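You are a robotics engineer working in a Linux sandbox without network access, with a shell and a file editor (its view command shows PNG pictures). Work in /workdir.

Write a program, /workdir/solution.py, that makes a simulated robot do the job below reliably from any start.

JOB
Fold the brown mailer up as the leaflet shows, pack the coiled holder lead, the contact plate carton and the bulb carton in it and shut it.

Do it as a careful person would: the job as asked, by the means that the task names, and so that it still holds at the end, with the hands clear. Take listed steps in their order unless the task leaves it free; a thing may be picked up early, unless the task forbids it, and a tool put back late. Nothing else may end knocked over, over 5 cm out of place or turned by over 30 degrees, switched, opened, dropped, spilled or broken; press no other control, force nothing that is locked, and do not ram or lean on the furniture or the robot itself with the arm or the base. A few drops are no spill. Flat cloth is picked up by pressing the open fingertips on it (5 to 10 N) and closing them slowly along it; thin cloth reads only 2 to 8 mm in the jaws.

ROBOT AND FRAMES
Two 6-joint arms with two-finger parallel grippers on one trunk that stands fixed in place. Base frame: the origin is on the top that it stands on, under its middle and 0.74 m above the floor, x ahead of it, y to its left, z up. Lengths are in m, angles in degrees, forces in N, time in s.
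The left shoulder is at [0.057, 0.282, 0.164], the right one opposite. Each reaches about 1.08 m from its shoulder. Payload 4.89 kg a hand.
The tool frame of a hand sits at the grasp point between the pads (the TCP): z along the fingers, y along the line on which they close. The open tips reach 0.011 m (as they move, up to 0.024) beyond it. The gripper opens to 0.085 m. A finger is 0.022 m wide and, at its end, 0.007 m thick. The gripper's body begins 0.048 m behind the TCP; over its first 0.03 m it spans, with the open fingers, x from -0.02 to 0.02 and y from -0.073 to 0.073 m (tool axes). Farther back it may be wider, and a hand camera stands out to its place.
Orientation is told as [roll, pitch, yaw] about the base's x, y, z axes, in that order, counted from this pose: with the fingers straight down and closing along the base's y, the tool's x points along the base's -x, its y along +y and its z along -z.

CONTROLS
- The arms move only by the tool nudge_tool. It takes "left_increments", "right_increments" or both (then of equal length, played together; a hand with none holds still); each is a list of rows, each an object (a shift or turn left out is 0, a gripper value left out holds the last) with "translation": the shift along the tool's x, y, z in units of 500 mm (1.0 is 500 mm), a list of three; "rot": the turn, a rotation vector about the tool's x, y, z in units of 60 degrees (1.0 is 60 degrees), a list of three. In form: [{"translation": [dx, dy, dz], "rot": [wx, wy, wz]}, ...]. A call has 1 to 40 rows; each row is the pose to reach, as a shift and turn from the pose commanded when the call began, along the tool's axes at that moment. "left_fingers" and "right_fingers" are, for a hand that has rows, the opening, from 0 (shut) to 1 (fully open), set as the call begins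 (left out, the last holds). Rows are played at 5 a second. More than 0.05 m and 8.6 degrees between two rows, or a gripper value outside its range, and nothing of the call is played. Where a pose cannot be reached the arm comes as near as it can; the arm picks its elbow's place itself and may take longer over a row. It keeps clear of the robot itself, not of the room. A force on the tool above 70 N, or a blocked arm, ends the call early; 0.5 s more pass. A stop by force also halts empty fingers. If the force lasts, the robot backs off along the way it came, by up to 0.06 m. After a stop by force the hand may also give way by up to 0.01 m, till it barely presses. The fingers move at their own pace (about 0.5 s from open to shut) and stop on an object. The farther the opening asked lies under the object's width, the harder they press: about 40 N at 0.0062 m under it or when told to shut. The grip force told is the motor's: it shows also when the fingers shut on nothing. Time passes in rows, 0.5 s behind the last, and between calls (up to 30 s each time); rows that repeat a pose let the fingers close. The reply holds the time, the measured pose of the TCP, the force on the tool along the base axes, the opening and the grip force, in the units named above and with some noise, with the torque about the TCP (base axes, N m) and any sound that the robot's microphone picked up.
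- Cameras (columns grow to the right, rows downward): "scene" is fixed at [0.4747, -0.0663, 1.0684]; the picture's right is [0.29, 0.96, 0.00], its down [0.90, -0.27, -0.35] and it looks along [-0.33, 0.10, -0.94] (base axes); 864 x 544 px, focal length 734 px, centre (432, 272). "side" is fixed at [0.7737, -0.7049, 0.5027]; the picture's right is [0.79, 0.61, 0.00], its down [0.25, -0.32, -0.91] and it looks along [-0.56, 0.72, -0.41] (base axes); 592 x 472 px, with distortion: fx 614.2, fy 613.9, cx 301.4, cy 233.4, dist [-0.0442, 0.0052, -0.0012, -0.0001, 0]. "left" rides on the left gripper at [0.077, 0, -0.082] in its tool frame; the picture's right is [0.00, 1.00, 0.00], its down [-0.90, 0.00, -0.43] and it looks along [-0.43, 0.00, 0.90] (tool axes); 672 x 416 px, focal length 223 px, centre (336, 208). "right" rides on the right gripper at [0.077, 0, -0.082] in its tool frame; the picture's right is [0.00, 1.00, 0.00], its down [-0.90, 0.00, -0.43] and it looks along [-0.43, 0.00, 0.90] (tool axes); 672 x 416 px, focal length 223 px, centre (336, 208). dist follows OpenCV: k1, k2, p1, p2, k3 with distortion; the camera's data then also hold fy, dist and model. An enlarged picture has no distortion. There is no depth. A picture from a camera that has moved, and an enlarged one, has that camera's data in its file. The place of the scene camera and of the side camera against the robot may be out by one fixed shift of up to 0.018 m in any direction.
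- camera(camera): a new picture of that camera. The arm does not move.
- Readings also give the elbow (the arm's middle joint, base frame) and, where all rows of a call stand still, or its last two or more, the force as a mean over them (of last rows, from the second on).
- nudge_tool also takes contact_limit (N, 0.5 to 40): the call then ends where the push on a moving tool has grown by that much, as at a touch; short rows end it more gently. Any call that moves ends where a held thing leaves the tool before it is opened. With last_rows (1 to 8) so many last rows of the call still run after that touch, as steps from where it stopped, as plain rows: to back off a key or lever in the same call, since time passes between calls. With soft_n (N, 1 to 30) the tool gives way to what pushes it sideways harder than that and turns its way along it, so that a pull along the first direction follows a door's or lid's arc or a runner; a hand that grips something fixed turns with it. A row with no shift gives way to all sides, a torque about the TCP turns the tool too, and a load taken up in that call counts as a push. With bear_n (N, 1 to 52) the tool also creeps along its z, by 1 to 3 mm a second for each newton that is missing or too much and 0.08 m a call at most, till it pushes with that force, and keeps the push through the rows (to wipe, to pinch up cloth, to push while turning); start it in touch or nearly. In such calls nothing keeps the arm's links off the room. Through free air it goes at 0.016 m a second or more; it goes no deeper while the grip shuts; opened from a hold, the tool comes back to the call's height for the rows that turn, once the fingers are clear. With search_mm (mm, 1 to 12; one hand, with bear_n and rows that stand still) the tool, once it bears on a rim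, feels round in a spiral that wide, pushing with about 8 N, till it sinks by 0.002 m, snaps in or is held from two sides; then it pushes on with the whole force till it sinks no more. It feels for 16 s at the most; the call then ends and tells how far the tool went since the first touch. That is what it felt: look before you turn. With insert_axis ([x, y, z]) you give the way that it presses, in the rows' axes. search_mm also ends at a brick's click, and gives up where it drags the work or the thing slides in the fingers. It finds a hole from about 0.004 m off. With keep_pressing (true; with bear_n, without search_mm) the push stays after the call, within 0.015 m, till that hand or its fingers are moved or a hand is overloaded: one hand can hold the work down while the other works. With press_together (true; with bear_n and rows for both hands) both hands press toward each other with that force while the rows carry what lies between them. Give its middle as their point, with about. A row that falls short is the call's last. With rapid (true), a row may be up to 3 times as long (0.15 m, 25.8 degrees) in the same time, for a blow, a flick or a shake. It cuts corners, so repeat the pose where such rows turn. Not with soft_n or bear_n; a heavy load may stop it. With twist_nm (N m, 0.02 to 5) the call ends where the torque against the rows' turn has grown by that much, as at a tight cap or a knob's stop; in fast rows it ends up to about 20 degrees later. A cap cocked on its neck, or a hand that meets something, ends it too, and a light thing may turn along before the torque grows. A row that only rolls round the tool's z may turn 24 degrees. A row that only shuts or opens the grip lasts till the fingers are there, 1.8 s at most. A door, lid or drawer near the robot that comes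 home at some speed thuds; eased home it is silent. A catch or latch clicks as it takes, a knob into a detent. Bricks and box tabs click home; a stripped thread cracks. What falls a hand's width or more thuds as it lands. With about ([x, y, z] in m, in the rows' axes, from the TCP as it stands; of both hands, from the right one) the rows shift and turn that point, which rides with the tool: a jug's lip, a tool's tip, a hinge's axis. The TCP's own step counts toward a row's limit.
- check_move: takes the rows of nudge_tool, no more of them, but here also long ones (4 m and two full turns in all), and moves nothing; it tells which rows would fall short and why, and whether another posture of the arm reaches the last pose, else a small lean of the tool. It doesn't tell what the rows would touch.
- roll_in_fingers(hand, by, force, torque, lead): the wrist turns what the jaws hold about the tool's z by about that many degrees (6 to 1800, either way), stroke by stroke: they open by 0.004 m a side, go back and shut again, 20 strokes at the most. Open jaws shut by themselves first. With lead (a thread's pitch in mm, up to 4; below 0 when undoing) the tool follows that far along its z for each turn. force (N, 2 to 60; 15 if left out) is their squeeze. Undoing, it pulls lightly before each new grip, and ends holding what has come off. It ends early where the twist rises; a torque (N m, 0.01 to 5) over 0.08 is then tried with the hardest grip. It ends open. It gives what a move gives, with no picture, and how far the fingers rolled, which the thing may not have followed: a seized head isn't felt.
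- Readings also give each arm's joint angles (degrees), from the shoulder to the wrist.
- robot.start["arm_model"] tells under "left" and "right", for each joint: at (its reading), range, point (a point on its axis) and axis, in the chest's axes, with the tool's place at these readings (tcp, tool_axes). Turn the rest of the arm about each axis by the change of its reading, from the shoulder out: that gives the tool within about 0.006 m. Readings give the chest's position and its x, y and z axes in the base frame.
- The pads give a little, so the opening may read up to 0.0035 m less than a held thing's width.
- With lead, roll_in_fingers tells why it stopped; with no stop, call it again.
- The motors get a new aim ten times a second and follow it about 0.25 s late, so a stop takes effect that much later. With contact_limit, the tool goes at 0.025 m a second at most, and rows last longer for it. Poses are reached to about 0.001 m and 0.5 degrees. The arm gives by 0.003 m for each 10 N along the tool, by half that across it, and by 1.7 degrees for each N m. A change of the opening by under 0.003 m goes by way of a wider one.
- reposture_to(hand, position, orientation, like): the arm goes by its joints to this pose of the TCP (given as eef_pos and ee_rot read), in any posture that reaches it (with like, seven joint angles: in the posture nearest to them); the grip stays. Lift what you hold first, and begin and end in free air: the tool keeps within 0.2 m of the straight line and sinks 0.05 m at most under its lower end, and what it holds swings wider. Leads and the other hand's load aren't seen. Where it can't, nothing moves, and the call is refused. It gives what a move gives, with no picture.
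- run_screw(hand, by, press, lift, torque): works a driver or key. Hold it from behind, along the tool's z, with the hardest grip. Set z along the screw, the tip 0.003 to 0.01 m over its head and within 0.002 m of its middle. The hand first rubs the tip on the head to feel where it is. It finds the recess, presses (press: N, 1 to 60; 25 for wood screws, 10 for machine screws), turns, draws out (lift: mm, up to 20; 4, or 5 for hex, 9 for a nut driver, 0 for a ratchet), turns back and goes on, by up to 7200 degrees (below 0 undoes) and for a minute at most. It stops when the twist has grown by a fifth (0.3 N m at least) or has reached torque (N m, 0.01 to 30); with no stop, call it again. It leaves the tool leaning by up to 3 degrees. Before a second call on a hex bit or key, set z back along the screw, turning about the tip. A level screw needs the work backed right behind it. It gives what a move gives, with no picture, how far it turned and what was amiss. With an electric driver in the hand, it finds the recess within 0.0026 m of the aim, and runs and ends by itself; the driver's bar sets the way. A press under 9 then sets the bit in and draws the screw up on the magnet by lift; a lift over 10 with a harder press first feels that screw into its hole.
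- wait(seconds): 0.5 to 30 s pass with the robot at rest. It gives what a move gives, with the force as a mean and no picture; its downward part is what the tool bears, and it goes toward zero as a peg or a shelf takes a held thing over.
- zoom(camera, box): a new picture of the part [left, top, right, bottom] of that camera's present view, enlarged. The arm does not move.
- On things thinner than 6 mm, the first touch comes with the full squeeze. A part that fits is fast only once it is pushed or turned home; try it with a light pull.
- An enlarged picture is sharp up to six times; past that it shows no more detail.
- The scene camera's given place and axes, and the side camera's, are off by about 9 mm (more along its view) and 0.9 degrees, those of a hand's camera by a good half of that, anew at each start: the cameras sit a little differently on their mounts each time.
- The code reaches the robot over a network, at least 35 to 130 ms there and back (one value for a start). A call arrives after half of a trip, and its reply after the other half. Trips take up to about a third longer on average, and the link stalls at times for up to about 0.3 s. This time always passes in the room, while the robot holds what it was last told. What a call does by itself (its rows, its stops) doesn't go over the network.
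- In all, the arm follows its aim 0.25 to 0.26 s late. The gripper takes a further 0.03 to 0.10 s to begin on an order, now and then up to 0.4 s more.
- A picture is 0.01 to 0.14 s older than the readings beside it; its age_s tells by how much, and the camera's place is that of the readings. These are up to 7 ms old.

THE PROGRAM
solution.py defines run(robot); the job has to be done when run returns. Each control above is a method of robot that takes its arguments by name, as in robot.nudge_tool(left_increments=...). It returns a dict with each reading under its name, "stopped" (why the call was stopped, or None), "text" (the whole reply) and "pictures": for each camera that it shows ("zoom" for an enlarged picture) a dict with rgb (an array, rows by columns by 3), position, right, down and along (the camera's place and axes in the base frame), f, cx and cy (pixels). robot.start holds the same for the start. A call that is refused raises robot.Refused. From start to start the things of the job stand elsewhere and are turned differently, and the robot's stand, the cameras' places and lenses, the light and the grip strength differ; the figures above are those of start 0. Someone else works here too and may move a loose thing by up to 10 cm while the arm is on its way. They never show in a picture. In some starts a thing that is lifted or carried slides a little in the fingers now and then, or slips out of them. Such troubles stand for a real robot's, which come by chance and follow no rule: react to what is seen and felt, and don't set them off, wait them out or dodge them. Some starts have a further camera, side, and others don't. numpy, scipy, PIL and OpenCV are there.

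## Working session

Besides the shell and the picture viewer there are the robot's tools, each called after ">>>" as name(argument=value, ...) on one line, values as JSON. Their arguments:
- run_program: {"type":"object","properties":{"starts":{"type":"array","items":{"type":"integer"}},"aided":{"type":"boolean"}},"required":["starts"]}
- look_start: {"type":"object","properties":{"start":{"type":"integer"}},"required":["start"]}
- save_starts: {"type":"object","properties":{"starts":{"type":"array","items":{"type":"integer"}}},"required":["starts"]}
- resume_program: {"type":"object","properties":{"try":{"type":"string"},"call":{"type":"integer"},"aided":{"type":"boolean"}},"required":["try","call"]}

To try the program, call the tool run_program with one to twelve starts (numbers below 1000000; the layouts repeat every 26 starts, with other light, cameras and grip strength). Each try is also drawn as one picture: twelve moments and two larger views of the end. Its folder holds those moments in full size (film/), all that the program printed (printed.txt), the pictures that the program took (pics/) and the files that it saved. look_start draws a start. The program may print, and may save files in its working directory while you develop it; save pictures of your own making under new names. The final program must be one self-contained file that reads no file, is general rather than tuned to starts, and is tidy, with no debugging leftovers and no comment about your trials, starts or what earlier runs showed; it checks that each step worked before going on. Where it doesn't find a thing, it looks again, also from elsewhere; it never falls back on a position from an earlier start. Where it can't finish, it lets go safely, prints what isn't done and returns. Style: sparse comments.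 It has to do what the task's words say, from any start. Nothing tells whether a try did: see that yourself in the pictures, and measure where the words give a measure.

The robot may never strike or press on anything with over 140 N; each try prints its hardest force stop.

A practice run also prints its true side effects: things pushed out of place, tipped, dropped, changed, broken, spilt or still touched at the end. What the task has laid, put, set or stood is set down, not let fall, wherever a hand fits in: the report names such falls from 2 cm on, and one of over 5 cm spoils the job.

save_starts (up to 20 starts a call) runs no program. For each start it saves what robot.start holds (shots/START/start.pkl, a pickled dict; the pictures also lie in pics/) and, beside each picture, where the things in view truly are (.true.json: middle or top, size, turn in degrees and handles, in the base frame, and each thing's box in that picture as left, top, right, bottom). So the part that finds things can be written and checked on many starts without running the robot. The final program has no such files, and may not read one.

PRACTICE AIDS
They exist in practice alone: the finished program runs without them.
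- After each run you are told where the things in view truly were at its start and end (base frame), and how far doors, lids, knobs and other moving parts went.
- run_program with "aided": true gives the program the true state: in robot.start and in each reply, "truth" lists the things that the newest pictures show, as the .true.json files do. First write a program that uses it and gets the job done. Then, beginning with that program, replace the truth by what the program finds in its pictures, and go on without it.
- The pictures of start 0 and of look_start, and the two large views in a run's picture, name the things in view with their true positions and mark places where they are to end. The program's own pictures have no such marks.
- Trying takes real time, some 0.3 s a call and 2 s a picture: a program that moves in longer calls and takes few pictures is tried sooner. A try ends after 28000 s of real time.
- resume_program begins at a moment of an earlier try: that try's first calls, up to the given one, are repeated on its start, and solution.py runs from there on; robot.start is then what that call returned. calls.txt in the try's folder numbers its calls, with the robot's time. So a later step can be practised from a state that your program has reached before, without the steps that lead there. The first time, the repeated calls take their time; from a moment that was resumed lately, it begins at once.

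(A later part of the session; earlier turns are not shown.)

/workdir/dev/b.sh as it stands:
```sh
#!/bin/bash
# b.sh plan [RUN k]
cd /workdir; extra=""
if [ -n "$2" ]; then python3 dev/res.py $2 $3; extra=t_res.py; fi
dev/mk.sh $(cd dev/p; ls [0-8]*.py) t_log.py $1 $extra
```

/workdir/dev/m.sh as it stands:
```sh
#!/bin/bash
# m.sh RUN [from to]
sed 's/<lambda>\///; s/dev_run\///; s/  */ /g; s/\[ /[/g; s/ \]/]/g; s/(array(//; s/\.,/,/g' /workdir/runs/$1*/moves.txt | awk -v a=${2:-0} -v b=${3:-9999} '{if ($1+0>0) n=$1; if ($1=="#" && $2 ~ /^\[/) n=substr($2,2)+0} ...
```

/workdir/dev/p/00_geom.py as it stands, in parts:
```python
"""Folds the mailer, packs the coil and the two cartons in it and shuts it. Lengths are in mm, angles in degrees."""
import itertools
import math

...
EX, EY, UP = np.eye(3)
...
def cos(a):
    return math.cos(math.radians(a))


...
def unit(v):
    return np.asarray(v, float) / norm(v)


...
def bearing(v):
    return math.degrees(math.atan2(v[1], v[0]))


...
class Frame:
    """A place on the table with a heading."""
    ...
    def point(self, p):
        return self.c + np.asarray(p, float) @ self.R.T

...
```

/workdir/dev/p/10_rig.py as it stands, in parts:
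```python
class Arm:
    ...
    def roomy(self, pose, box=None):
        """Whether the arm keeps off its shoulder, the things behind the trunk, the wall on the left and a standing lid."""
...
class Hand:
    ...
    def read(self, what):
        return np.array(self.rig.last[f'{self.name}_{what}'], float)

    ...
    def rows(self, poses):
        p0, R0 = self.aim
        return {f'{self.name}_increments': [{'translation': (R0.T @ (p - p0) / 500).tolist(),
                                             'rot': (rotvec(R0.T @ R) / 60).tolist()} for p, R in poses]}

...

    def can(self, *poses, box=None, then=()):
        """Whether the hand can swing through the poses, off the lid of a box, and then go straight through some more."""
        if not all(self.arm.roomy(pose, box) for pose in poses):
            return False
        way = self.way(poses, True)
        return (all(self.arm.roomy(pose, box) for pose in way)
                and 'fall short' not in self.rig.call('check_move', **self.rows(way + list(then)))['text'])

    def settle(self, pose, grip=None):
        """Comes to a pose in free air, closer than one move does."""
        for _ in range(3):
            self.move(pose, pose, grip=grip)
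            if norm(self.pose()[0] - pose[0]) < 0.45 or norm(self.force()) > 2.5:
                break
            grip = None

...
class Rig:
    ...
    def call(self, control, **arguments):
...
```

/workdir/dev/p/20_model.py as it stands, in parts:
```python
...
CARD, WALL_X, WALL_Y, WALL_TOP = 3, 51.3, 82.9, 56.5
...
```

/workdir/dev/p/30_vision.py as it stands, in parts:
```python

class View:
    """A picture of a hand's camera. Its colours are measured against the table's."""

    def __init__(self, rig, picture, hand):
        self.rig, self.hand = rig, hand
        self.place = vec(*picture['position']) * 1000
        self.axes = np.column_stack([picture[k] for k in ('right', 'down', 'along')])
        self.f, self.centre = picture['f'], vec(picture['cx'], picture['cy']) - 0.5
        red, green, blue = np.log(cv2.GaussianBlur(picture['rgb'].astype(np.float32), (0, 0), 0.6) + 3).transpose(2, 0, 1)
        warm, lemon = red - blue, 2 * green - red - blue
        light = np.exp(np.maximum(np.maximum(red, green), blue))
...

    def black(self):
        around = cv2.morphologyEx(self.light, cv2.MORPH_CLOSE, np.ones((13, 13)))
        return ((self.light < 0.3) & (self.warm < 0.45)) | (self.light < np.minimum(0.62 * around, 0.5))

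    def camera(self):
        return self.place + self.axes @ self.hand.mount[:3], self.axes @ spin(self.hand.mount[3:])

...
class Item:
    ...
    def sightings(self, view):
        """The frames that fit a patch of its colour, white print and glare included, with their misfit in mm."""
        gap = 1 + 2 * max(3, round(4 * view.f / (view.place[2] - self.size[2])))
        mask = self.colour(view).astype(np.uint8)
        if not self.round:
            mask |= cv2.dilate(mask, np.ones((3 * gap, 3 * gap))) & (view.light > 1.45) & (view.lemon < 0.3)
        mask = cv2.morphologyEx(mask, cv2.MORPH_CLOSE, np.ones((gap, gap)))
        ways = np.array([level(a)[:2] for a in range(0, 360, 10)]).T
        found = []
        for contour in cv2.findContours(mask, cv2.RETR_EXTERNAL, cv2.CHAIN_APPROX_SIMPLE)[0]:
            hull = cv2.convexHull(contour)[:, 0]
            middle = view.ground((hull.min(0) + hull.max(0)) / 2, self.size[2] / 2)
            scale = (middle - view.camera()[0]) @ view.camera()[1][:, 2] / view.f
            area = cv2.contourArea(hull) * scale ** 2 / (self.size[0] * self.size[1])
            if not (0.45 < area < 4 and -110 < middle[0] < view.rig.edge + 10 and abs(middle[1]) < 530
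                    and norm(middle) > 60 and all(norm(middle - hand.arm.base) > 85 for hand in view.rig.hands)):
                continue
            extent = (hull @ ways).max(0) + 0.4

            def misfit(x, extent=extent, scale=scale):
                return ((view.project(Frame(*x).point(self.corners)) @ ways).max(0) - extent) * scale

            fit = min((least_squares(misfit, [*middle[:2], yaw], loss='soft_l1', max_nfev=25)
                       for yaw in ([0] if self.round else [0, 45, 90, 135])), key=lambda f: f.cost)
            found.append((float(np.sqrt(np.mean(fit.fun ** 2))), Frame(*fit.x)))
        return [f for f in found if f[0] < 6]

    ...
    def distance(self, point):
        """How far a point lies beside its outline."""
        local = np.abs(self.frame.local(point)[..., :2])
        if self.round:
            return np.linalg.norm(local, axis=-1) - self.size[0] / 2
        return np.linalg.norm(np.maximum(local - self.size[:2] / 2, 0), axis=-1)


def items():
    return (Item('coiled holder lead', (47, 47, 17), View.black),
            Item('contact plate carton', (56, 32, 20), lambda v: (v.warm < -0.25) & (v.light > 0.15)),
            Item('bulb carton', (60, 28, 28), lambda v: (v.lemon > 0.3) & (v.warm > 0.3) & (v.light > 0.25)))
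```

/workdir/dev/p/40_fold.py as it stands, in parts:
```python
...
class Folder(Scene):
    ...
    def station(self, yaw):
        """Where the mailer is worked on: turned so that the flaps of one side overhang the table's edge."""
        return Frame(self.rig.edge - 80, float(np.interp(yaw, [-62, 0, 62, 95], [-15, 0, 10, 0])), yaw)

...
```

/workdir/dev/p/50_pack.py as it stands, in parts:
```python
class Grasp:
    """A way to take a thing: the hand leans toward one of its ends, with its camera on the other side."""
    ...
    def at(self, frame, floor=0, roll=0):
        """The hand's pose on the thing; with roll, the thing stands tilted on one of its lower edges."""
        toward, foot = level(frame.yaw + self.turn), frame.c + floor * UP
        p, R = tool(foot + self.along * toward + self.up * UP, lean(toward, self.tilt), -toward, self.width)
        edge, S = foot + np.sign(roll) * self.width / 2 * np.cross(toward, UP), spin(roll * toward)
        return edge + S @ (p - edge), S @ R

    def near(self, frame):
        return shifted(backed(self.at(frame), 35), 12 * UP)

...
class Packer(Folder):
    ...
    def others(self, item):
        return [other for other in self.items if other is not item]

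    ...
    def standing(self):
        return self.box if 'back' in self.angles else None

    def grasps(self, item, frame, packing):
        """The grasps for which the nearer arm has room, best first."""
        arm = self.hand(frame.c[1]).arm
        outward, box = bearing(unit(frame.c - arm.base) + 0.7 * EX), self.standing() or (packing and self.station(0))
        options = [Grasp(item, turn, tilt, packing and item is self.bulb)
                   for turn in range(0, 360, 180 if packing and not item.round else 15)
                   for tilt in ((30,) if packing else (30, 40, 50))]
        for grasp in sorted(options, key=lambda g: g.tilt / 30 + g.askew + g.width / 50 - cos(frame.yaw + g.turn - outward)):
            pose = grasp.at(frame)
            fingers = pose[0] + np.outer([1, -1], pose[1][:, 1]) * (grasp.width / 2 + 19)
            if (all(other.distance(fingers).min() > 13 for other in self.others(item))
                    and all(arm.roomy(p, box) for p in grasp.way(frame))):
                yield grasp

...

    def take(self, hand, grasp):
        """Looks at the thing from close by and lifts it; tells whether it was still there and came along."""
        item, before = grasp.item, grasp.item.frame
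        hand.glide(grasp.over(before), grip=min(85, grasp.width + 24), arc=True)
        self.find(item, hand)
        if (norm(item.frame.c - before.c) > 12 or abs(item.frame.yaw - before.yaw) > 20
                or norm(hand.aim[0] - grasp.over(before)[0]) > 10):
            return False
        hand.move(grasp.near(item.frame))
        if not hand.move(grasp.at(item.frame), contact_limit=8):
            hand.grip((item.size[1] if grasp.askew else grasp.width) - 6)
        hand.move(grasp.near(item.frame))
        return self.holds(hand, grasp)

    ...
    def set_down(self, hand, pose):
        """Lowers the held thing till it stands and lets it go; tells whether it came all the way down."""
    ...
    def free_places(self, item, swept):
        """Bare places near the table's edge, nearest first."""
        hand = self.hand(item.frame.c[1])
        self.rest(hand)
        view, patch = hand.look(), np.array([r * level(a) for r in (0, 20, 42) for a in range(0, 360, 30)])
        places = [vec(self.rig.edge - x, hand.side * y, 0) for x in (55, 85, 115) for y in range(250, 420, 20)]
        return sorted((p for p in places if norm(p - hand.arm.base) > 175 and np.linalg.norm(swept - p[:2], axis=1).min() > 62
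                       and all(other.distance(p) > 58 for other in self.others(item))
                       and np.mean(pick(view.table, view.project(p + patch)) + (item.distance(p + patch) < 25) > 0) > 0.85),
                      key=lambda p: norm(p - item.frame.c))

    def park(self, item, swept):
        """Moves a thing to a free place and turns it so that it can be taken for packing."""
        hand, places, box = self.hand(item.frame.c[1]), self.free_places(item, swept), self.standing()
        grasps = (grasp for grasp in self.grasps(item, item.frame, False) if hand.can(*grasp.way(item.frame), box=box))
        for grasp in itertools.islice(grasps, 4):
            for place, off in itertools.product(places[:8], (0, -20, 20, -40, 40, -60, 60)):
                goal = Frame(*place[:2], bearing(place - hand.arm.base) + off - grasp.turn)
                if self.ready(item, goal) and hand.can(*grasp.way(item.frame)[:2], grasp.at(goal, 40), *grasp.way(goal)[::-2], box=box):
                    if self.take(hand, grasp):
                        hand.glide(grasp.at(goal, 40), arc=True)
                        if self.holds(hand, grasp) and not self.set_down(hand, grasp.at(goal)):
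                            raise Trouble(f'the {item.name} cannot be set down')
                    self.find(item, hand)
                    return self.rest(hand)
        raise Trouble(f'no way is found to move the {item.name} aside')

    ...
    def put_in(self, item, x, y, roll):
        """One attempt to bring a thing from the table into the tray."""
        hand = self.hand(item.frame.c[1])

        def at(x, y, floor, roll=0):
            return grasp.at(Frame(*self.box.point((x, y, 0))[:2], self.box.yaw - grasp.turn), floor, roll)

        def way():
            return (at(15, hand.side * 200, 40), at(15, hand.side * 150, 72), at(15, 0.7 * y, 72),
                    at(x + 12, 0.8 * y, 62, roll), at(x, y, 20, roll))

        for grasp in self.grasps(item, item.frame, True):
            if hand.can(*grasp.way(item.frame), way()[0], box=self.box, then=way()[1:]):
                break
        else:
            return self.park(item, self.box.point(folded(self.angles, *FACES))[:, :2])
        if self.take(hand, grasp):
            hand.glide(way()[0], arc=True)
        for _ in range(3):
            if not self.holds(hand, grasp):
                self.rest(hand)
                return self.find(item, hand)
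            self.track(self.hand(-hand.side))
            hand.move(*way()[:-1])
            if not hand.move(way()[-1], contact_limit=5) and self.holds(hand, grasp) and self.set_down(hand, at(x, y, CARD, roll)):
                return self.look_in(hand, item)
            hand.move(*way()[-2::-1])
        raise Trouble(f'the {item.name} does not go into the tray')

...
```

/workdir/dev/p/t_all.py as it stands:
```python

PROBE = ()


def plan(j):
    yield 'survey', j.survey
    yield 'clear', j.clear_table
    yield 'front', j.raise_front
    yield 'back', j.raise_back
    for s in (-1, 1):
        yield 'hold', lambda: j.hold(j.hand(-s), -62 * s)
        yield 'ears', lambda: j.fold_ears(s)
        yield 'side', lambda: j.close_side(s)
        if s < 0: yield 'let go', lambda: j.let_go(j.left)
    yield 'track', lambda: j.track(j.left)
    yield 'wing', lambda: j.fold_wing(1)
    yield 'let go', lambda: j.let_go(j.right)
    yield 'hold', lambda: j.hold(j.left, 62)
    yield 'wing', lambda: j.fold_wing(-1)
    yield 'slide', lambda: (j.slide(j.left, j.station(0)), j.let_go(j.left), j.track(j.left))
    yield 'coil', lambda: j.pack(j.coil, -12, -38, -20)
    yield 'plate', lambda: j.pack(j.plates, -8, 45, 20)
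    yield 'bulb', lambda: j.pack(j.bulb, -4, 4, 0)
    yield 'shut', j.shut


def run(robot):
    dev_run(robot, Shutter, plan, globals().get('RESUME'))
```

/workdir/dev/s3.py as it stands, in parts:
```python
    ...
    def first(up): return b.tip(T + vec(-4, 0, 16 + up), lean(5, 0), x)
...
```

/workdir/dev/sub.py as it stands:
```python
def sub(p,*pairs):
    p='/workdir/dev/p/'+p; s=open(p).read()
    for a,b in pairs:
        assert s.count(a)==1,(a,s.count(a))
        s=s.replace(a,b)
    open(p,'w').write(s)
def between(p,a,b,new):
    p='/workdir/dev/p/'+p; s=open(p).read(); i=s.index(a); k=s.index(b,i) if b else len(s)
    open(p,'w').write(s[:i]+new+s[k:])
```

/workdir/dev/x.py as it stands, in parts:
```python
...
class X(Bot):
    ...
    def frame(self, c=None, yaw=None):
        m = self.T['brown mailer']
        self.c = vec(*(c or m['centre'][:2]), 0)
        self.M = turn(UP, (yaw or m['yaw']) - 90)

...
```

```bash
cd /workdir; python3 - <<'E'
exec(open('dev/sub.py').read())
sub('30_vision.py',
("View.black),\n","View.black),\n"),
("lambda v: (v.warm < -0.25) & (v.light > 0.15))","View.blue)"),
("lambda v: (v.lemon > 0.3) & (v.warm > 0.3) & (v.light > 0.25))","View.yellow)"),
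("np.ones((3 * gap, 3 * gap))","np.ones((4 * gap, 4 * gap))"),
("    def camera(self):\n","""    def blue(self):
        return (self.warm < -0.25) & (self.light > 0.15)

    def yellow(self):
        return (self.warm > 0.27) & (self.lemon > np.interp(self.light, [1.2, 1.5], [0.3, 0.14])) & (self.light > 0.25)

    def camera(self):
"""))
between('50_pack.py',"    def grasps(self","    def take(self",'''    def grasps(self, item, frame, box, packing):
        """The grasps that the nearer arm can make without meeting the lid of this box, best first."""
        hand = self.hand(frame.c[1])
        outward = bearing(unit(frame.c - hand.arm.base) + 0.7 * EX)
        options = [Grasp(item, turn, tilt, packing and item is self.bulb)
                   for turn in range(0, 360, 180 if packing and not item.round else 15)
                   for tilt in ((30,) if packing else (30, 40, 50))]
        for grasp in sorted(options, key=lambda g: g.tilt / 30 + g.askew + g.width / 50 - cos(frame.yaw + g.turn - outward)):
            pose = grasp.at(frame)
            fingers = pose[0] + np.outer([1, -1], pose[1][:, 1]) * (grasp.width / 2 + 19)
            onward = [grasp.near(frame), grasp.within(box, 15, hand.side * 200, 40)] if packing else []
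            if (all(other.distance(fingers).min() > 13 for other in self.others(item))
                    and hand.can(*grasp.way(frame), *onward, box=box)):
                yield grasp

    def ready(self, item, frame):
        """Whether a thing at this frame can be taken for packing, with a margin."""
        hand, box = self.hand(frame.c[1]), self.standing() or self.station(0)
        worse = Frame(*(frame.c + 8 * unit(hand.arm.base - frame.c) + 5 * hand.side * EY)[:2], frame.yaw)
        return all(any(self.grasps(item, f, Frame(box.c[0], box.c[1] + 12 * hand.side, box.yaw), True)) for f in (worse, frame))

''')
sub('50_pack.py',
("""        grasps = (grasp for grasp in self.grasps(item, item.frame, False) if hand.can(*grasp.way(item.frame), box=box))
        for grasp in itertools.islice(grasps, 4):
""","""        for grasp in itertools.islice(self.grasps(item, item.frame, box, False), 4):
"""),
("""    def near(self, frame):
""","""    def within(self, box, x, y, floor, roll=0):
        return self.at(Frame(*box.point((x, y, 0))[:2], box.yaw - self.turn), floor, roll)

    def near(self, frame):
"""),
("""        def at(x, y, floor, roll=0):
            return grasp.at(Frame(*self.box.point((x, y, 0))[:2], self.box.yaw - grasp.turn), floor, roll)

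        def way():
            return (at(15, hand.side * 200, 40), at(15, hand.side * 150, 72), at(15, 0.7 * y, 72),
                    at(x + 12, 0.8 * y, 62, roll), at(x, y, 20, roll))

        for grasp in self.grasps(item, item.frame, True):
            if hand.can(*grasp.way(item.frame), way()[0], box=self.box, then=way()[1:]):
                break
        else:
""","""        grasp = next(self.grasps(item, item.frame, self.box, True), None)

        def way():
            return [grasp.within(self.box, *place) for place in (
                (15, hand.side * 200, 40), (15, hand.side * 150, 72), (15, 0.7 * y, 72), (x + 12, 0.8 * y, 62, roll),
                (x, y, 20, roll))]

        if grasp is None:
"""),
("""        hand = self.hand(item.frame.c[1])

        grasp = next""","""        hand = self.hand(item.frame.c[1])
        grasp = next"""),
("self.set_down(hand, at(x, y, CARD, roll))","self.set_down(hand, grasp.within(self.box, x, y, CARD, roll))"))
between('10_rig.py',"    def can(self","    def settle(",'''    def can(self, *poses, box=None):
        """Whether the hand can swing through the poses, keeping off the lid of this box."""
        if not all(self.arm.roomy(pose, box) for pose in poses):
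            return False
        way = self.way(poses, True)
        return (all(self.arm.roomy(pose, box) for pose in way)
                and 'fall short' not in self.rig.call('check_move', **self.rows(way))['text'])

''')
E
python3 dev/items_eval.py 061 063 064; dev/b.sh t_all.py
```

```text
061_start18 343 conta EXTRA [(5.6, array([219.44, 383.57,  66.2 ]))] [280.  55.  13.]
063_start18 14 conta EXTRA [(4.4, array([ 34.95, 275.1 ,  62.82]))] [ 28. 292.  10.]
063_start18 63 coile EXTRA [(5.9, array([237.48, 388.89,  39.42]))] [  54. -284.    9.]
contact plate carton 39 [1.97 0.87 1.79] [ 6.6  14.36  5.21]
bulb carton 48 [1.8  1.72 2.55] [3.39 7.82 3.38]
coiled holder lead 14 [1.66 0.   1.17] [4.65 0.   2.98]
built
```

```bash
cd /workdir; python3 - <<'E'
exec(open('dev/sub.py').read())
between('30_vision.py',"    def black(self):","    def camera(self):",'''    @functools.cached_property
    def colours(self):
        around = cv2.morphologyEx(self.light, cv2.MORPH_CLOSE, np.ones((13, 13)))
        yellow = (self.warm > 0.27) & (self.lemon > np.interp(self.light, [1.2, 1.5], [0.3, 0.14])) & (self.light > 0.25)
        blue = (self.warm < -0.25) & (self.light > 0.15)
        black = ((self.light < 0.3) & (self.warm < 0.45)) | (self.light < np.minimum(0.62 * around, 0.5))
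        return np.select([yellow, blue, black], [YELLOW, BLUE, BLACK])

''')
sub('30_vision.py',
("View.black)","BLACK)"),("View.blue)","BLUE)"),("View.yellow)","YELLOW)"),
("\n\nclass View:","\n\nBLACK, BLUE, YELLOW = 1, 2, 3\n\n\nclass View:"),
("mask = self.colour(view).astype(np.uint8)","mask = np.uint8(view.colours == self.colour)"),
("""            extent = (hull @ ways)""","""            within = cv2.fillConvexPoly(np.zeros_like(mask), hull, 1) == 1
            if np.bincount(view.colours[within], minlength=4)[1:].argmax() + 1 != self.colour:
                continue
            extent = (hull @ ways)"""))
sub('00_geom.py',("import itertools\n","import functools\nimport itertools\n"))
E
python3 dev/items_eval.py 044 055 057 061 063 064; dev/b.sh t_all.py
```

```text
044_start18 13 conta EXTRA [(4.8, array([ 35.37, 274.92,  63.09]))] [ 28. 292.  10.]
063_start18 14 conta EXTRA [(4.4, array([ 34.95, 275.1 ,  62.82]))] [ 28. 292.  10.]
coiled holder lead 36 [1.45 0.   1.07] [6.83 0.   5.74]
contact plate carton 50 [2.24 1.44 2.9 ] [ 6.6  14.36  5.91]
bulb carton 60 [1.73 1.93 2.55] [11.2  11.49  3.38]
built
```

>>> run_program(starts=[11,2,23], aided=true)

```text
start 11: the program ran to its end; ended at 709 s after 363 calls; force stops 0; side effects: none; picture: runs/065_start11/film.png
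truly, at the start (base frame, m): brown mailer middle [0.183, -0.003, 0.002], turned 101.0 degrees; coiled holder lead middle [0.233, -0.263, 0.009], turned -46.0 degrees; brown mailer inside top [0.179, -0.004, 0.003], turned 101.0 degrees; contact plate carton middle [0.264, 0.269, 0.01], turned 152.0 degrees; bulb carton middle [0.279, 0.168, 0.014], turned 156.0 degrees; brown mailer left front ear middle [0.278, -0.089, 0.002], turned to -0.0 degrees (shut 90.0, open 0.0)
truly, at the end (base frame, m): brown mailer middle [0.271, 0.001, 0.002], turned 90.0 degrees; coiled holder lead middle [0.26, -0.037, 0.012], turned -63.0 degrees; brown mailer inside top [0.267, 0.001, 0.003], turned 90.0 degrees; contact plate carton middle [0.262, 0.05, 0.013], turned -175.0 degrees; bulb carton middle [0.265, 0.007, 0.017], turned -180.0 degrees; brown mailer left wall top middle [0.272, -0.079, 0.057], turned to 82.8 degrees (shut 90.0, open 0.0); brown mailer right wall top middle [0.271, 0.081, 0.057], turned to 90.5 degrees (shut 90.0, open 0.0); brown mailer left front ear middle [0.303, -0.079, 0.029], turned to 89.4 degrees (shut 90.0, open 0.0); brown mailer right front ear middle [0.302, 0.081, 0.029], turned to 89.4 degrees (shut 90.0, open 0.0); brown mailer left outer wall middle [0.272, -0.083, 0.029], turned to 89.5 degrees (shut 90.0, open 0.0); brown mailer right outer wall middle [0.271, 0.084, 0.029], turned to 89.5 degrees (shut 90.0, open 0.0); brown mailer left inner wall middle [0.272, -0.076, 0.031], turned to 96.4 degrees (shut 90.0, open 0.0); brown mailer left lid wing middle [0.271, -0.07, 0.035], turned to 92.3 degrees (shut 90.0, open 0.0); brown mailer right inner wall middle [0.271, 0.077, 0.03], turned to 88.7 degrees (shut 90.0, open 0.0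); brown mailer right lid wing middle [0.27, 0.072, 0.035], turned to 93.6 degrees (shut 90.0, open 0.0); brown mailer left back ear middle [0.243, -0.079, 0.027], turned to 89.5 degrees (shut 90.0, open 0.0)
truly, parts that move: brown mailer left front ear turns from 90 (shut) to 0 (open) degrees: -0 at the start, -16.4 to 172 on the way, 89.4 at the end; brown mailer left inner wall turns from 90 (shut) to 0 (open) degrees: -0 at the start, -0.7 to 120.8 on the way, 96.4 at the end; brown mailer left wall top turns from 90 (shut) to 0 (open) degrees: -0 at the start, -1.1 to 86.6 on the way, 82.8 at the end; brown mailer left outer wall turns from 90 (shut) to 0 (open) degrees: -0 at the start, -2.1 to 91.1 on the way, 89.5 at the end; brown mailer left back ear turns from 90 (shut) to 0 (open) degrees: 0 at the start, -7.6 to 161.5 on the way, 89.5 at the end; brown mailer front wall turns from 90 (shut) to 0 (open) degrees: 0 at the start, 0 to 143.8 on the way, 86.1 at the end; brown mailer left lid wing turns from 90 (shut) to 0 (open) degrees: 0 at the start, -10.1 to 169.1 on the way, 92.3 at the end; brown mailer back wall turns from 90 (shut) to 0 (open) degrees: -0 at the start, -0.1 to 140.6 on the way, 91.4 at the end

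start 2: the program ran to its end; ended at 659 s after 331 calls; force stops 0; side effects: none; picture: runs/065_start2/film.png
truly, at the start (base frame, m): brown mailer middle [0.246, 0.024, 0.002], turned 98.0 degrees; coiled holder lead middle [0.192, -0.298, 0.009], turned -116.0 degrees; brown mailer inside top [0.242, 0.023, 0.003], turned 98.0 degrees; contact plate carton middle [0.249, 0.278, 0.01], turned 173.0 degrees; bulb carton middle [0.107, 0.242, 0.014], turned -30.0 degrees; brown mailer left front ear middle [0.338, -0.066, 0.002], turned to -0.0 degrees (shut 90.0, open 0.0); brown mailer front wall middle [0.324, 0.035, 0.002], turned to 0.0 degrees (shut 90.0, open 0.0); brown mailer left outer wall middle [0.263, -0.086, 0.002], turned to -0.0 degrees (shut 90.0, open 0.0); brown mailer left wall top middle [0.267, -0.117, 0.002], turned to -0.0 degrees (shut 90.0, open 0.0); brown mailer left inner wall middle [0.272, -0.146, 0.002], turned to -0.0 degrees (shut 90.0, open 0.0); brown mailer right front ear middle [0.308, 0.136, 0.002], turned to -0.0 degrees (shut 90.0, open 0.0); brown mailer right inner wall middle [0.221, 0.194, 0.002], turned to -0.0 degrees (shut 90.0, open 0.0); brown mailer right wall top middle [0.225, 0.164, 0.002], turned to -0.0 degrees (shut 90.0, open 0.0)
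truly, at the end (base frame, m): brown mailer middle [0.269, 0.002, 0.002], turned 90.0 degrees; coiled holder lead middle [0.256, -0.034, 0.012], turned -146.0 degrees; brown mailer inside top [0.265, 0.002, 0.003], turned 90.0 degrees; contact plate carton middle [0.261, 0.048, 0.013], turned -177.0 degrees; bulb carton middle [0.265, 0.006, 0.017], turned 1.0 degrees; brown mailer right wall top middle [0.269, 0.082, 0.056], turned to 92.5 degrees (shut 90.0, open 0.0); brown mailer left wall top middle [0.27, -0.078, 0.057], turned to 87.5 degrees (shut 90.0, open 0.0); brown mailer right front ear middle [0.298, 0.082, 0.028], turned to 89.4 degrees (shut 90.0, open 0.0); brown mailer left front ear middle [0.3, -0.078, 0.028], turned to 89.6 degrees (shut 90.0, open 0.0); brown mailer right outer wall middle [0.269, 0.085, 0.029], turned to 89.5 degrees (shut 90.0, open 0.0); brown mailer left outer wall middle [0.27, -0.082, 0.029], turned to 89.5 degrees (shut 90.0, open 0.0); brown mailer right inner wall middle [0.269, 0.078, 0.03], turned to 86.7 degrees (shut 90.0, open 0.0); brown mailer right lid wing middle [0.268, 0.072, 0.035], turned to 94.5 degrees (shut 90.0, open 0.0); brown mailer left inner wall middle [0.27, -0.075, 0.03], turned to 91.7 degrees (shut 90.0, open 0.0); brown mailer left lid wing middle [0.269, -0.069, 0.035], turned to 94.1 degrees (shut 90.0, open 0.0); brown mailer right back ear middle [0.24, 0.082, 0.027], turned to 89.4 degrees (shut 90.0, open 0.0)
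truly, parts that move: brown mailer left front ear turns from 90 (shut) to 0 (open) degrees: -0 at the start, -14 to 171.8 on the way, 89.6 at the end; brown mailer front wall turns from 90 (shut) to 0 (open) degrees: 0 at the start, 0 to 143.2 on the way, 89.1 at the end; brown mailer left outer wall turns from 90 (shut) to 0 (open) degrees: -0 at the start, -2.4 to 91 on the way, 89.5 at the end; brown mailer left wall top turns from 90 (shut) to 0 (open) degrees: -0 at the start, -2.1 to 90.3 on the way, 87.5 at the end; brown mailer left inner wall turns from 90 (shut) to 0 (open) degrees: -0 at the start, -1.4 to 108.8 on the way, 91.7 at the end; brown mailer right front ear turns from 90 (shut) to 0 (open) degrees: -0 at the start, -14 to 169.2 on the way, 89.4 at the end; brown mailer right inner wall turns from 90 (shut) to 0 (open) degrees: -0 at the start, -0 to 100.8 on the way, 86.7 at the end; brown mailer right wall top turns from 90 (shut) to 0 (open) degrees: -0 at the start, -0 to 98.7 on the way, 92.5 at the end

start 23: the program ran to its end; ended at 703 s after 370 calls; force stops 0; side effects: none; picture: runs/065_start23/film.png
truly, at the start (base frame, m): brown mailer middle [0.159, 0.049, 0.002], turned 103.0 degrees; coiled holder lead middle [0.208, -0.242, 0.009], turned -147.0 degrees; brown mailer inside top [0.155, 0.048, 0.003], turned 103.0 degrees; contact plate carton middle [0.257, 0.25, 0.01], turned -169.0 degrees; bulb carton middle [0.291, 0.165, 0.014], turned 73.0 degrees; brown mailer left front ear middle [0.258, -0.032, 0.002], turned to -0.0 degrees (shut 90.0, open 0.0)
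truly, at the end (base frame, m): brown mailer middle [0.27, 0.001, 0.002], turned 90.0 degrees; coiled holder lead middle [0.258, -0.036, 0.012], turned -166.0 degrees; brown mailer inside top [0.266, 0.001, 0.003], turned 90.0 degrees; contact plate carton middle [0.261, 0.047, 0.013], turned -179.0 degrees; bulb carton middle [0.264, 0.006, 0.017], turned 180.0 degrees; brown mailer right wall top middle [0.27, 0.081, 0.057], turned to 90.7 degrees (shut 90.0, open 0.0); brown mailer left wall top middle [0.27, -0.079, 0.057], turned to 87.2 degrees (shut 90.0, open 0.0); brown mailer right front ear middle [0.3, 0.081, 0.028], turned to 89.4 degrees (shut 90.0, open 0.0); brown mailer left front ear middle [0.3, -0.079, 0.028], turned to 89.4 degrees (shut 90.0, open 0.0); brown mailer right outer wall middle [0.27, 0.085, 0.029], turned to 89.5 degrees (shut 90.0, open 0.0); brown mailer left outer wall middle [0.27, -0.082, 0.029], turned to 89.5 degrees (shut 90.0, open 0.0); brown mailer right inner wall middle [0.27, 0.078, 0.03], turned to 88.5 degrees (shut 90.0, open 0.0); brown mailer left inner wall middle [0.27, -0.075, 0.03], turned to 92.0 degrees (shut 90.0, open 0.0); brown mailer right lid wing middle [0.266, 0.072, 0.035], turned to 94.5 degrees (shut 90.0, open 0.0); brown mailer left lid wing middle [0.266, -0.07, 0.035], turned to 92.3 degrees (shut 90.0, open 0.0); brown mailer right back ear middle [0.24, 0.081, 0.029], turned to 89.4 degrees (shut 90.0, open 0.0)
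truly, parts that move: brown mailer left front ear turns from 90 (shut) to 0 (open) degrees: -0 at the start, -14 to 170.7 on the way, 89.4 at the end; brown mailer left inner wall turns from 90 (shut) to 0 (open) degrees: -0 at the start, -1.4 to 113.7 on the way, 92 at the end; brown mailer left wall top turns from 90 (shut) to 0 (open) degrees: -0 at the start, -2.1 to 90.6 on the way, 87.2 at the end; brown mailer left outer wall turns from 90 (shut) to 0 (open) degrees: -0 at the start, -2.5 to 90.9 on the way, 89.5 at the end; brown mailer left back ear turns from 90 (shut) to 0 (open) degrees: 0 at the start, -7.4 to 163.2 on the way, 89.4 at the end; brown mailer front wall turns from 90 (shut) to 0 (open) degrees: 0 at the start, 0 to 143.2 on the way, 88.6 at the end; brown mailer left lid wing turns from 90 (shut) to 0 (open) degrees: 0 at the start, -10.1 to 169.3 on the way, 92.3 at the end; brown mailer back wall turns from 90 (shut) to 0 (open) degrees: -0 at the start, -0 to 140.1 on the way, 87.6 at the end
```

```bash
cd /workdir; cp -r dev/p dev/p_065; for s in 11 2 23; do tail -2 runs/065_start$s/log.txt | cut -c1-330; done; dev/m.sh 065_start11 318
```

```text
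   [363] fit r2 [271.5   1.    0.4] d [0.8 0.3 0.4] agree 0.97 [0.2 0.2 0.1] front=85 back=92 lid=89 fe-=87 be-=85 outer-=90 top-=90 inner-=90 fe+=88 be+=84 outer+=90 top+=90 inner+=90 wing+=112 wing-=95 tuck=89
        true [0.271, 0.001, 0.002] 0.0 lt=83 rt=90 lfe=89 rfe=89 lo=90 ro=90 li=96 lw=92 ri=89 rw=94 lbe=90
   [331] fit r2 [269.4   2.6   0.4] d [0.6 1.8 0.3] agree 0.95 [0.2 0.3 0.1] front=89 back=92 lid=83 fe-=87 be-=85 outer-=90 top-=90 inner-=90 fe+=88 be+=88 outer+=90 top+=90 inner+=90 wing+=104 wing-=97 tuck=92
        true [0.269, 0.002, 0.002] 0.0 rt=92 lt=88 rfe=89 lfe=90 ro=90 lo=90 ri=87 rw=94 li=92 lw=94 rbe=89
   [370] fit r2 [270.4   1.4   0.3] d [0.5 1.1 0.6] agree 0.96 [0.2 0.2 0.1] front=88 back=88 lid=89 fe-=88 be-=87 outer-=90 top-=90 inner-=90 fe+=87 be+=90 outer+=90 top+=90 inner+=90 wing+=113 wing-=92 tuck=90
        true [0.27, 0.001, 0.002] 0.0 rt=91 lt=87 rfe=89 lfe=89 ro=90 lo=90 ri=88 li=92 rw=94 lw=92 rbe=89
# [318] spot bulb l1 [263.3 369.1 -14.6] true [263, 371, 14.]), 166.0)
319 put_in/take l [18.8 360.7 64.4] F[-0.1 0.1 0.8] o52.4 g0
320 put_in/take l [2.6 364.4 22.6] F[0.2 0.4 0.6] o52.4 g0
321 put_in/take l [1.5 366.4 20.5] F[-0.2 -0.3 0.4] o27.6 g35
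322 put_in/take l [18.8 362.7 62.5] F[0.6 -0. -1.1] o27.6 g35
323 pack/put_in l [23.3 199.8 59.4] F[-0.1 -0.1 -0.4] o27.6 g35
# [325] fit r2 [271.1 0.6 -0.1] d [0.2 -0.2 -0.3] agree 0.90 [0.3 0.2 0.2] front=89 back=85 lid=-4 fe-=88 be-=88 outer-=90 top-=90 inner-=90 fe+=89 be+=88 outer+=90 top+=
# true [0.271, 0.0, 0.002] 0.0 rt=91 rfe=89 ro=90 ri=88 rbe=89 rw=94 F=90 B=84 lid=-3 lt=83 lfe=89
326 pack/put_in l [17.5 2.1 82.1] F[0.6 0.6 -0.8] o27.6 g34
327 pack/put_in l [3.7 3.4 40.7] F[0.2 0.2 -0.2] o27.6 g34
328 put_in/set_down l [3.3 5.8 22.8] F[0.5 0.6 1.] o27.6 g34
329 put_in/set_down l [3.6 5.9 23.3] F[-0. 0.1 -0.1] o34.2 g0
330 put_in/set_down l [46.5 2.8 95.6] F[-1.2 -0.7 -0.5] o34.2 g0
331 put_in/look_in l [41.5 1. 111.5] F[0.7 1. -0.5] o60.4 g0
# [333] fit r2 [270.8 0.9 0.1] d [-0.3 0.3 0.2] agree 0.91 [0.3 0.2 0.2] front=89 back=85 lid=-4 fe-=88 be-=88 outer-=90 top-=90 inner-=90 fe+=88 be+=88 outer+=90 top+=90
# true [0.271, 0.0, 0.002] 0.0 F=90 lid=-3 rt=91 lt=83 rw=94 lw=92 rfe=89 lfe=89 ri=88 li=96
# [334] spot bulb l1 [264.6 5.4 3.5] local [-6.2 4.4] true [264, 7, 17.]), 180.0)
335 pack/rest l [79.5 266.2 150.9] F[0.1 0.1 0.5] o85.0 g0
#== 20 shut at call 335
336 approach/fly r [3.7 -85.9 101.1] F[-0.2 0.6 -0.8] o59.8 g0
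# [338] fit r2 [270.8 0.7 0.] d [-0.1 -0.2 -0.1] agree 0.89 [0.2 0.2 0.2] front=87 back=85 lid=-4 fe-=87 be-=87 outer-=90 top-=90 inner-=90 fe+=88 be+=88 outer+=90 top+=9
# true [0.271, 0.0, 0.002] 0.0 lw=92 lt=83 li=96 lo=90 lfe=89 lbe=89 lid=-3 F=90 B=84 rw=94
339 shut/steady r [5.4 -89.2 65.] F[-0. -0.2 0.1] o59.8 g0
340 steady/press r [6.6 -87.6 56.7] F[-0. -0.7 7.8] o60.2 g2
341 steady/press r [6.8 -88.2 56.5] F[-1.8 0.4 16.6] o61.4 g4
342 bend_tuck/fly l [-73.3 8.7 229.2] F[-0.2 -0.2 0.3] o45.2 g0 r [6.8 -88.3 56.5] F[-1.9 0.6 16.7] o61.4 g5
343 shut/bend_tuck l [-73. 8.1 174.5] F[0.1 -0.5 -0.7] o45.2 g0 r [6.8 -88.3 56.5] F[-2.6 0.4 16.1] o61.4 g4
344 bend_tuck/pinch l [-72.9 9.9 171.6] F[1.9 -0.5 0.1] o2.6 g37 r [6.8 -88.1 56.5] F[-1.9 1.1 16.1] o61.4 g5
345 shut/bend_tuck l [-57. 10.9 165.5] F[0.2 -2.9 -0.3] o2.6 g37 r [6.8 -87.7 56.2] F[-0.9 1.1 15.5] o60.8 g5
346 shut/bend_tuck l [-56.8 11.1 167.2] F[0.2 -0.2 -0.4] o29.9 g0 r [6.8 -88. 56.2] F[-2. 1.1 16.1] o60.8 g4
347 shut/bend_tuck l [-12. 12.3 241.] F[-0.6 0. -0.3] o29.9 g0 r [6.9 -88.1 56.2] F[-1.9 1.1 15.9] o60.8 g4
348 lower_lid/fly l [-48.5 7.2 196.4] F[-0.2 -0.4 -0.6] o80.5 g0 r [6.9 -88.1 56.2] F[-1.4 1. 16.1] o60.8 g4
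349 shut/lower_lid l [61.9 10.9 115.8] F[-0.4 0.3 2.] o80.5 g1 r [6.8 -87.8 56.2] F[-1.5 2.1 15.8] o60.8 g4
350 shut/lower_lid l [53.6 10. 112.1] F[1.2 -0.4 1.5] o65.6 g0 r [7. -87.8 56.2] F[-1.5 2. 16.1] o60.8 g5
351 shut/lower_lid l [46.8 10.1 111.7] F[-1. -0.4 2.6] o50.8 g0 r [7. -87.9 56.2] F[-0.9 1.3 15.6] o60.8 g4
352 shut/lower_lid l [39.1 10.6 110.2] F[-0.2 -0.2 1.7] o33.0 g0 r [7. -87.9 56.2] F[-1. 1.3 16.1] o60.8 g4
353 shut/lower_lid l [18.2 9.4 93.6] F[5. 1. 3.2] o33.1 g2 r [6.9 -88. 56.2] F[-0.8 1.4 15.2] o60.8 g4
354 shut/lower_lid l [24.4 9.6 73.2] F[3.8 -0. 2.3] o33.6 g3 r [6.9 -88. 56.2] F[-1.5 1.4 15.3] o60.8 g5
355 shut/lower_lid l [32.1 9.5 79.5] F[-1.4 1. 3.3] o42.4 g0 r [6.9 -88.1 56.1] F[-1.2 1.4 14.8] o60.8 g4
356 shut/lower_lid l [35.8 9.8 59.] F[0.2 -0.8 2.5] o42.4 g0 r [6.9 -88.1 56.1] F[-1.9 0.7 16.2] o60.8 g4
357 shut/lower_lid r [7. -88.2 56.1] F[-1.3 0.4 15.5] o60.8 g4
358 shut/lower_lid l [35.8 11. 131.5] F[-0.2 0.5 -0.7] o42.4 g0 r [7. -88.2 56.1] F[-1.1 -0.3 15.3] o60.8 g4
359 shut/rest l [77.8 264.3 151.7] F[-0.1 0. 0.] o84.8 g0 r [7. -88.3 56.2] F[-1.6 0.3 16.1] o61.3 g4
360 shut r [5.5 -112.9 118.9] F[-0.1 0. 0.8] o60.2 g0
361 shut/rest r [77.6 -263.7 147.7] F[-0.2 -0.8 -0.3] o84.7 g0
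# [363] fit r2 [271.5 1. 0.4] d [0.8 0.3 0.4] agree 0.97 [0.2 0.2 0.1] front=85 back=92 lid=89 fe-=87 be-=85 outer-=90 top-=90 inner-=90 fe+=88 be+=84 outer+=90 top+=90 i
# true [0.271, 0.001, 0.002] 0.0 lt=83 rt=90 lfe=89 rfe=89 lo=90 ro=90 li=96 lw=92 ri=89 rw=94 lbe=90
```

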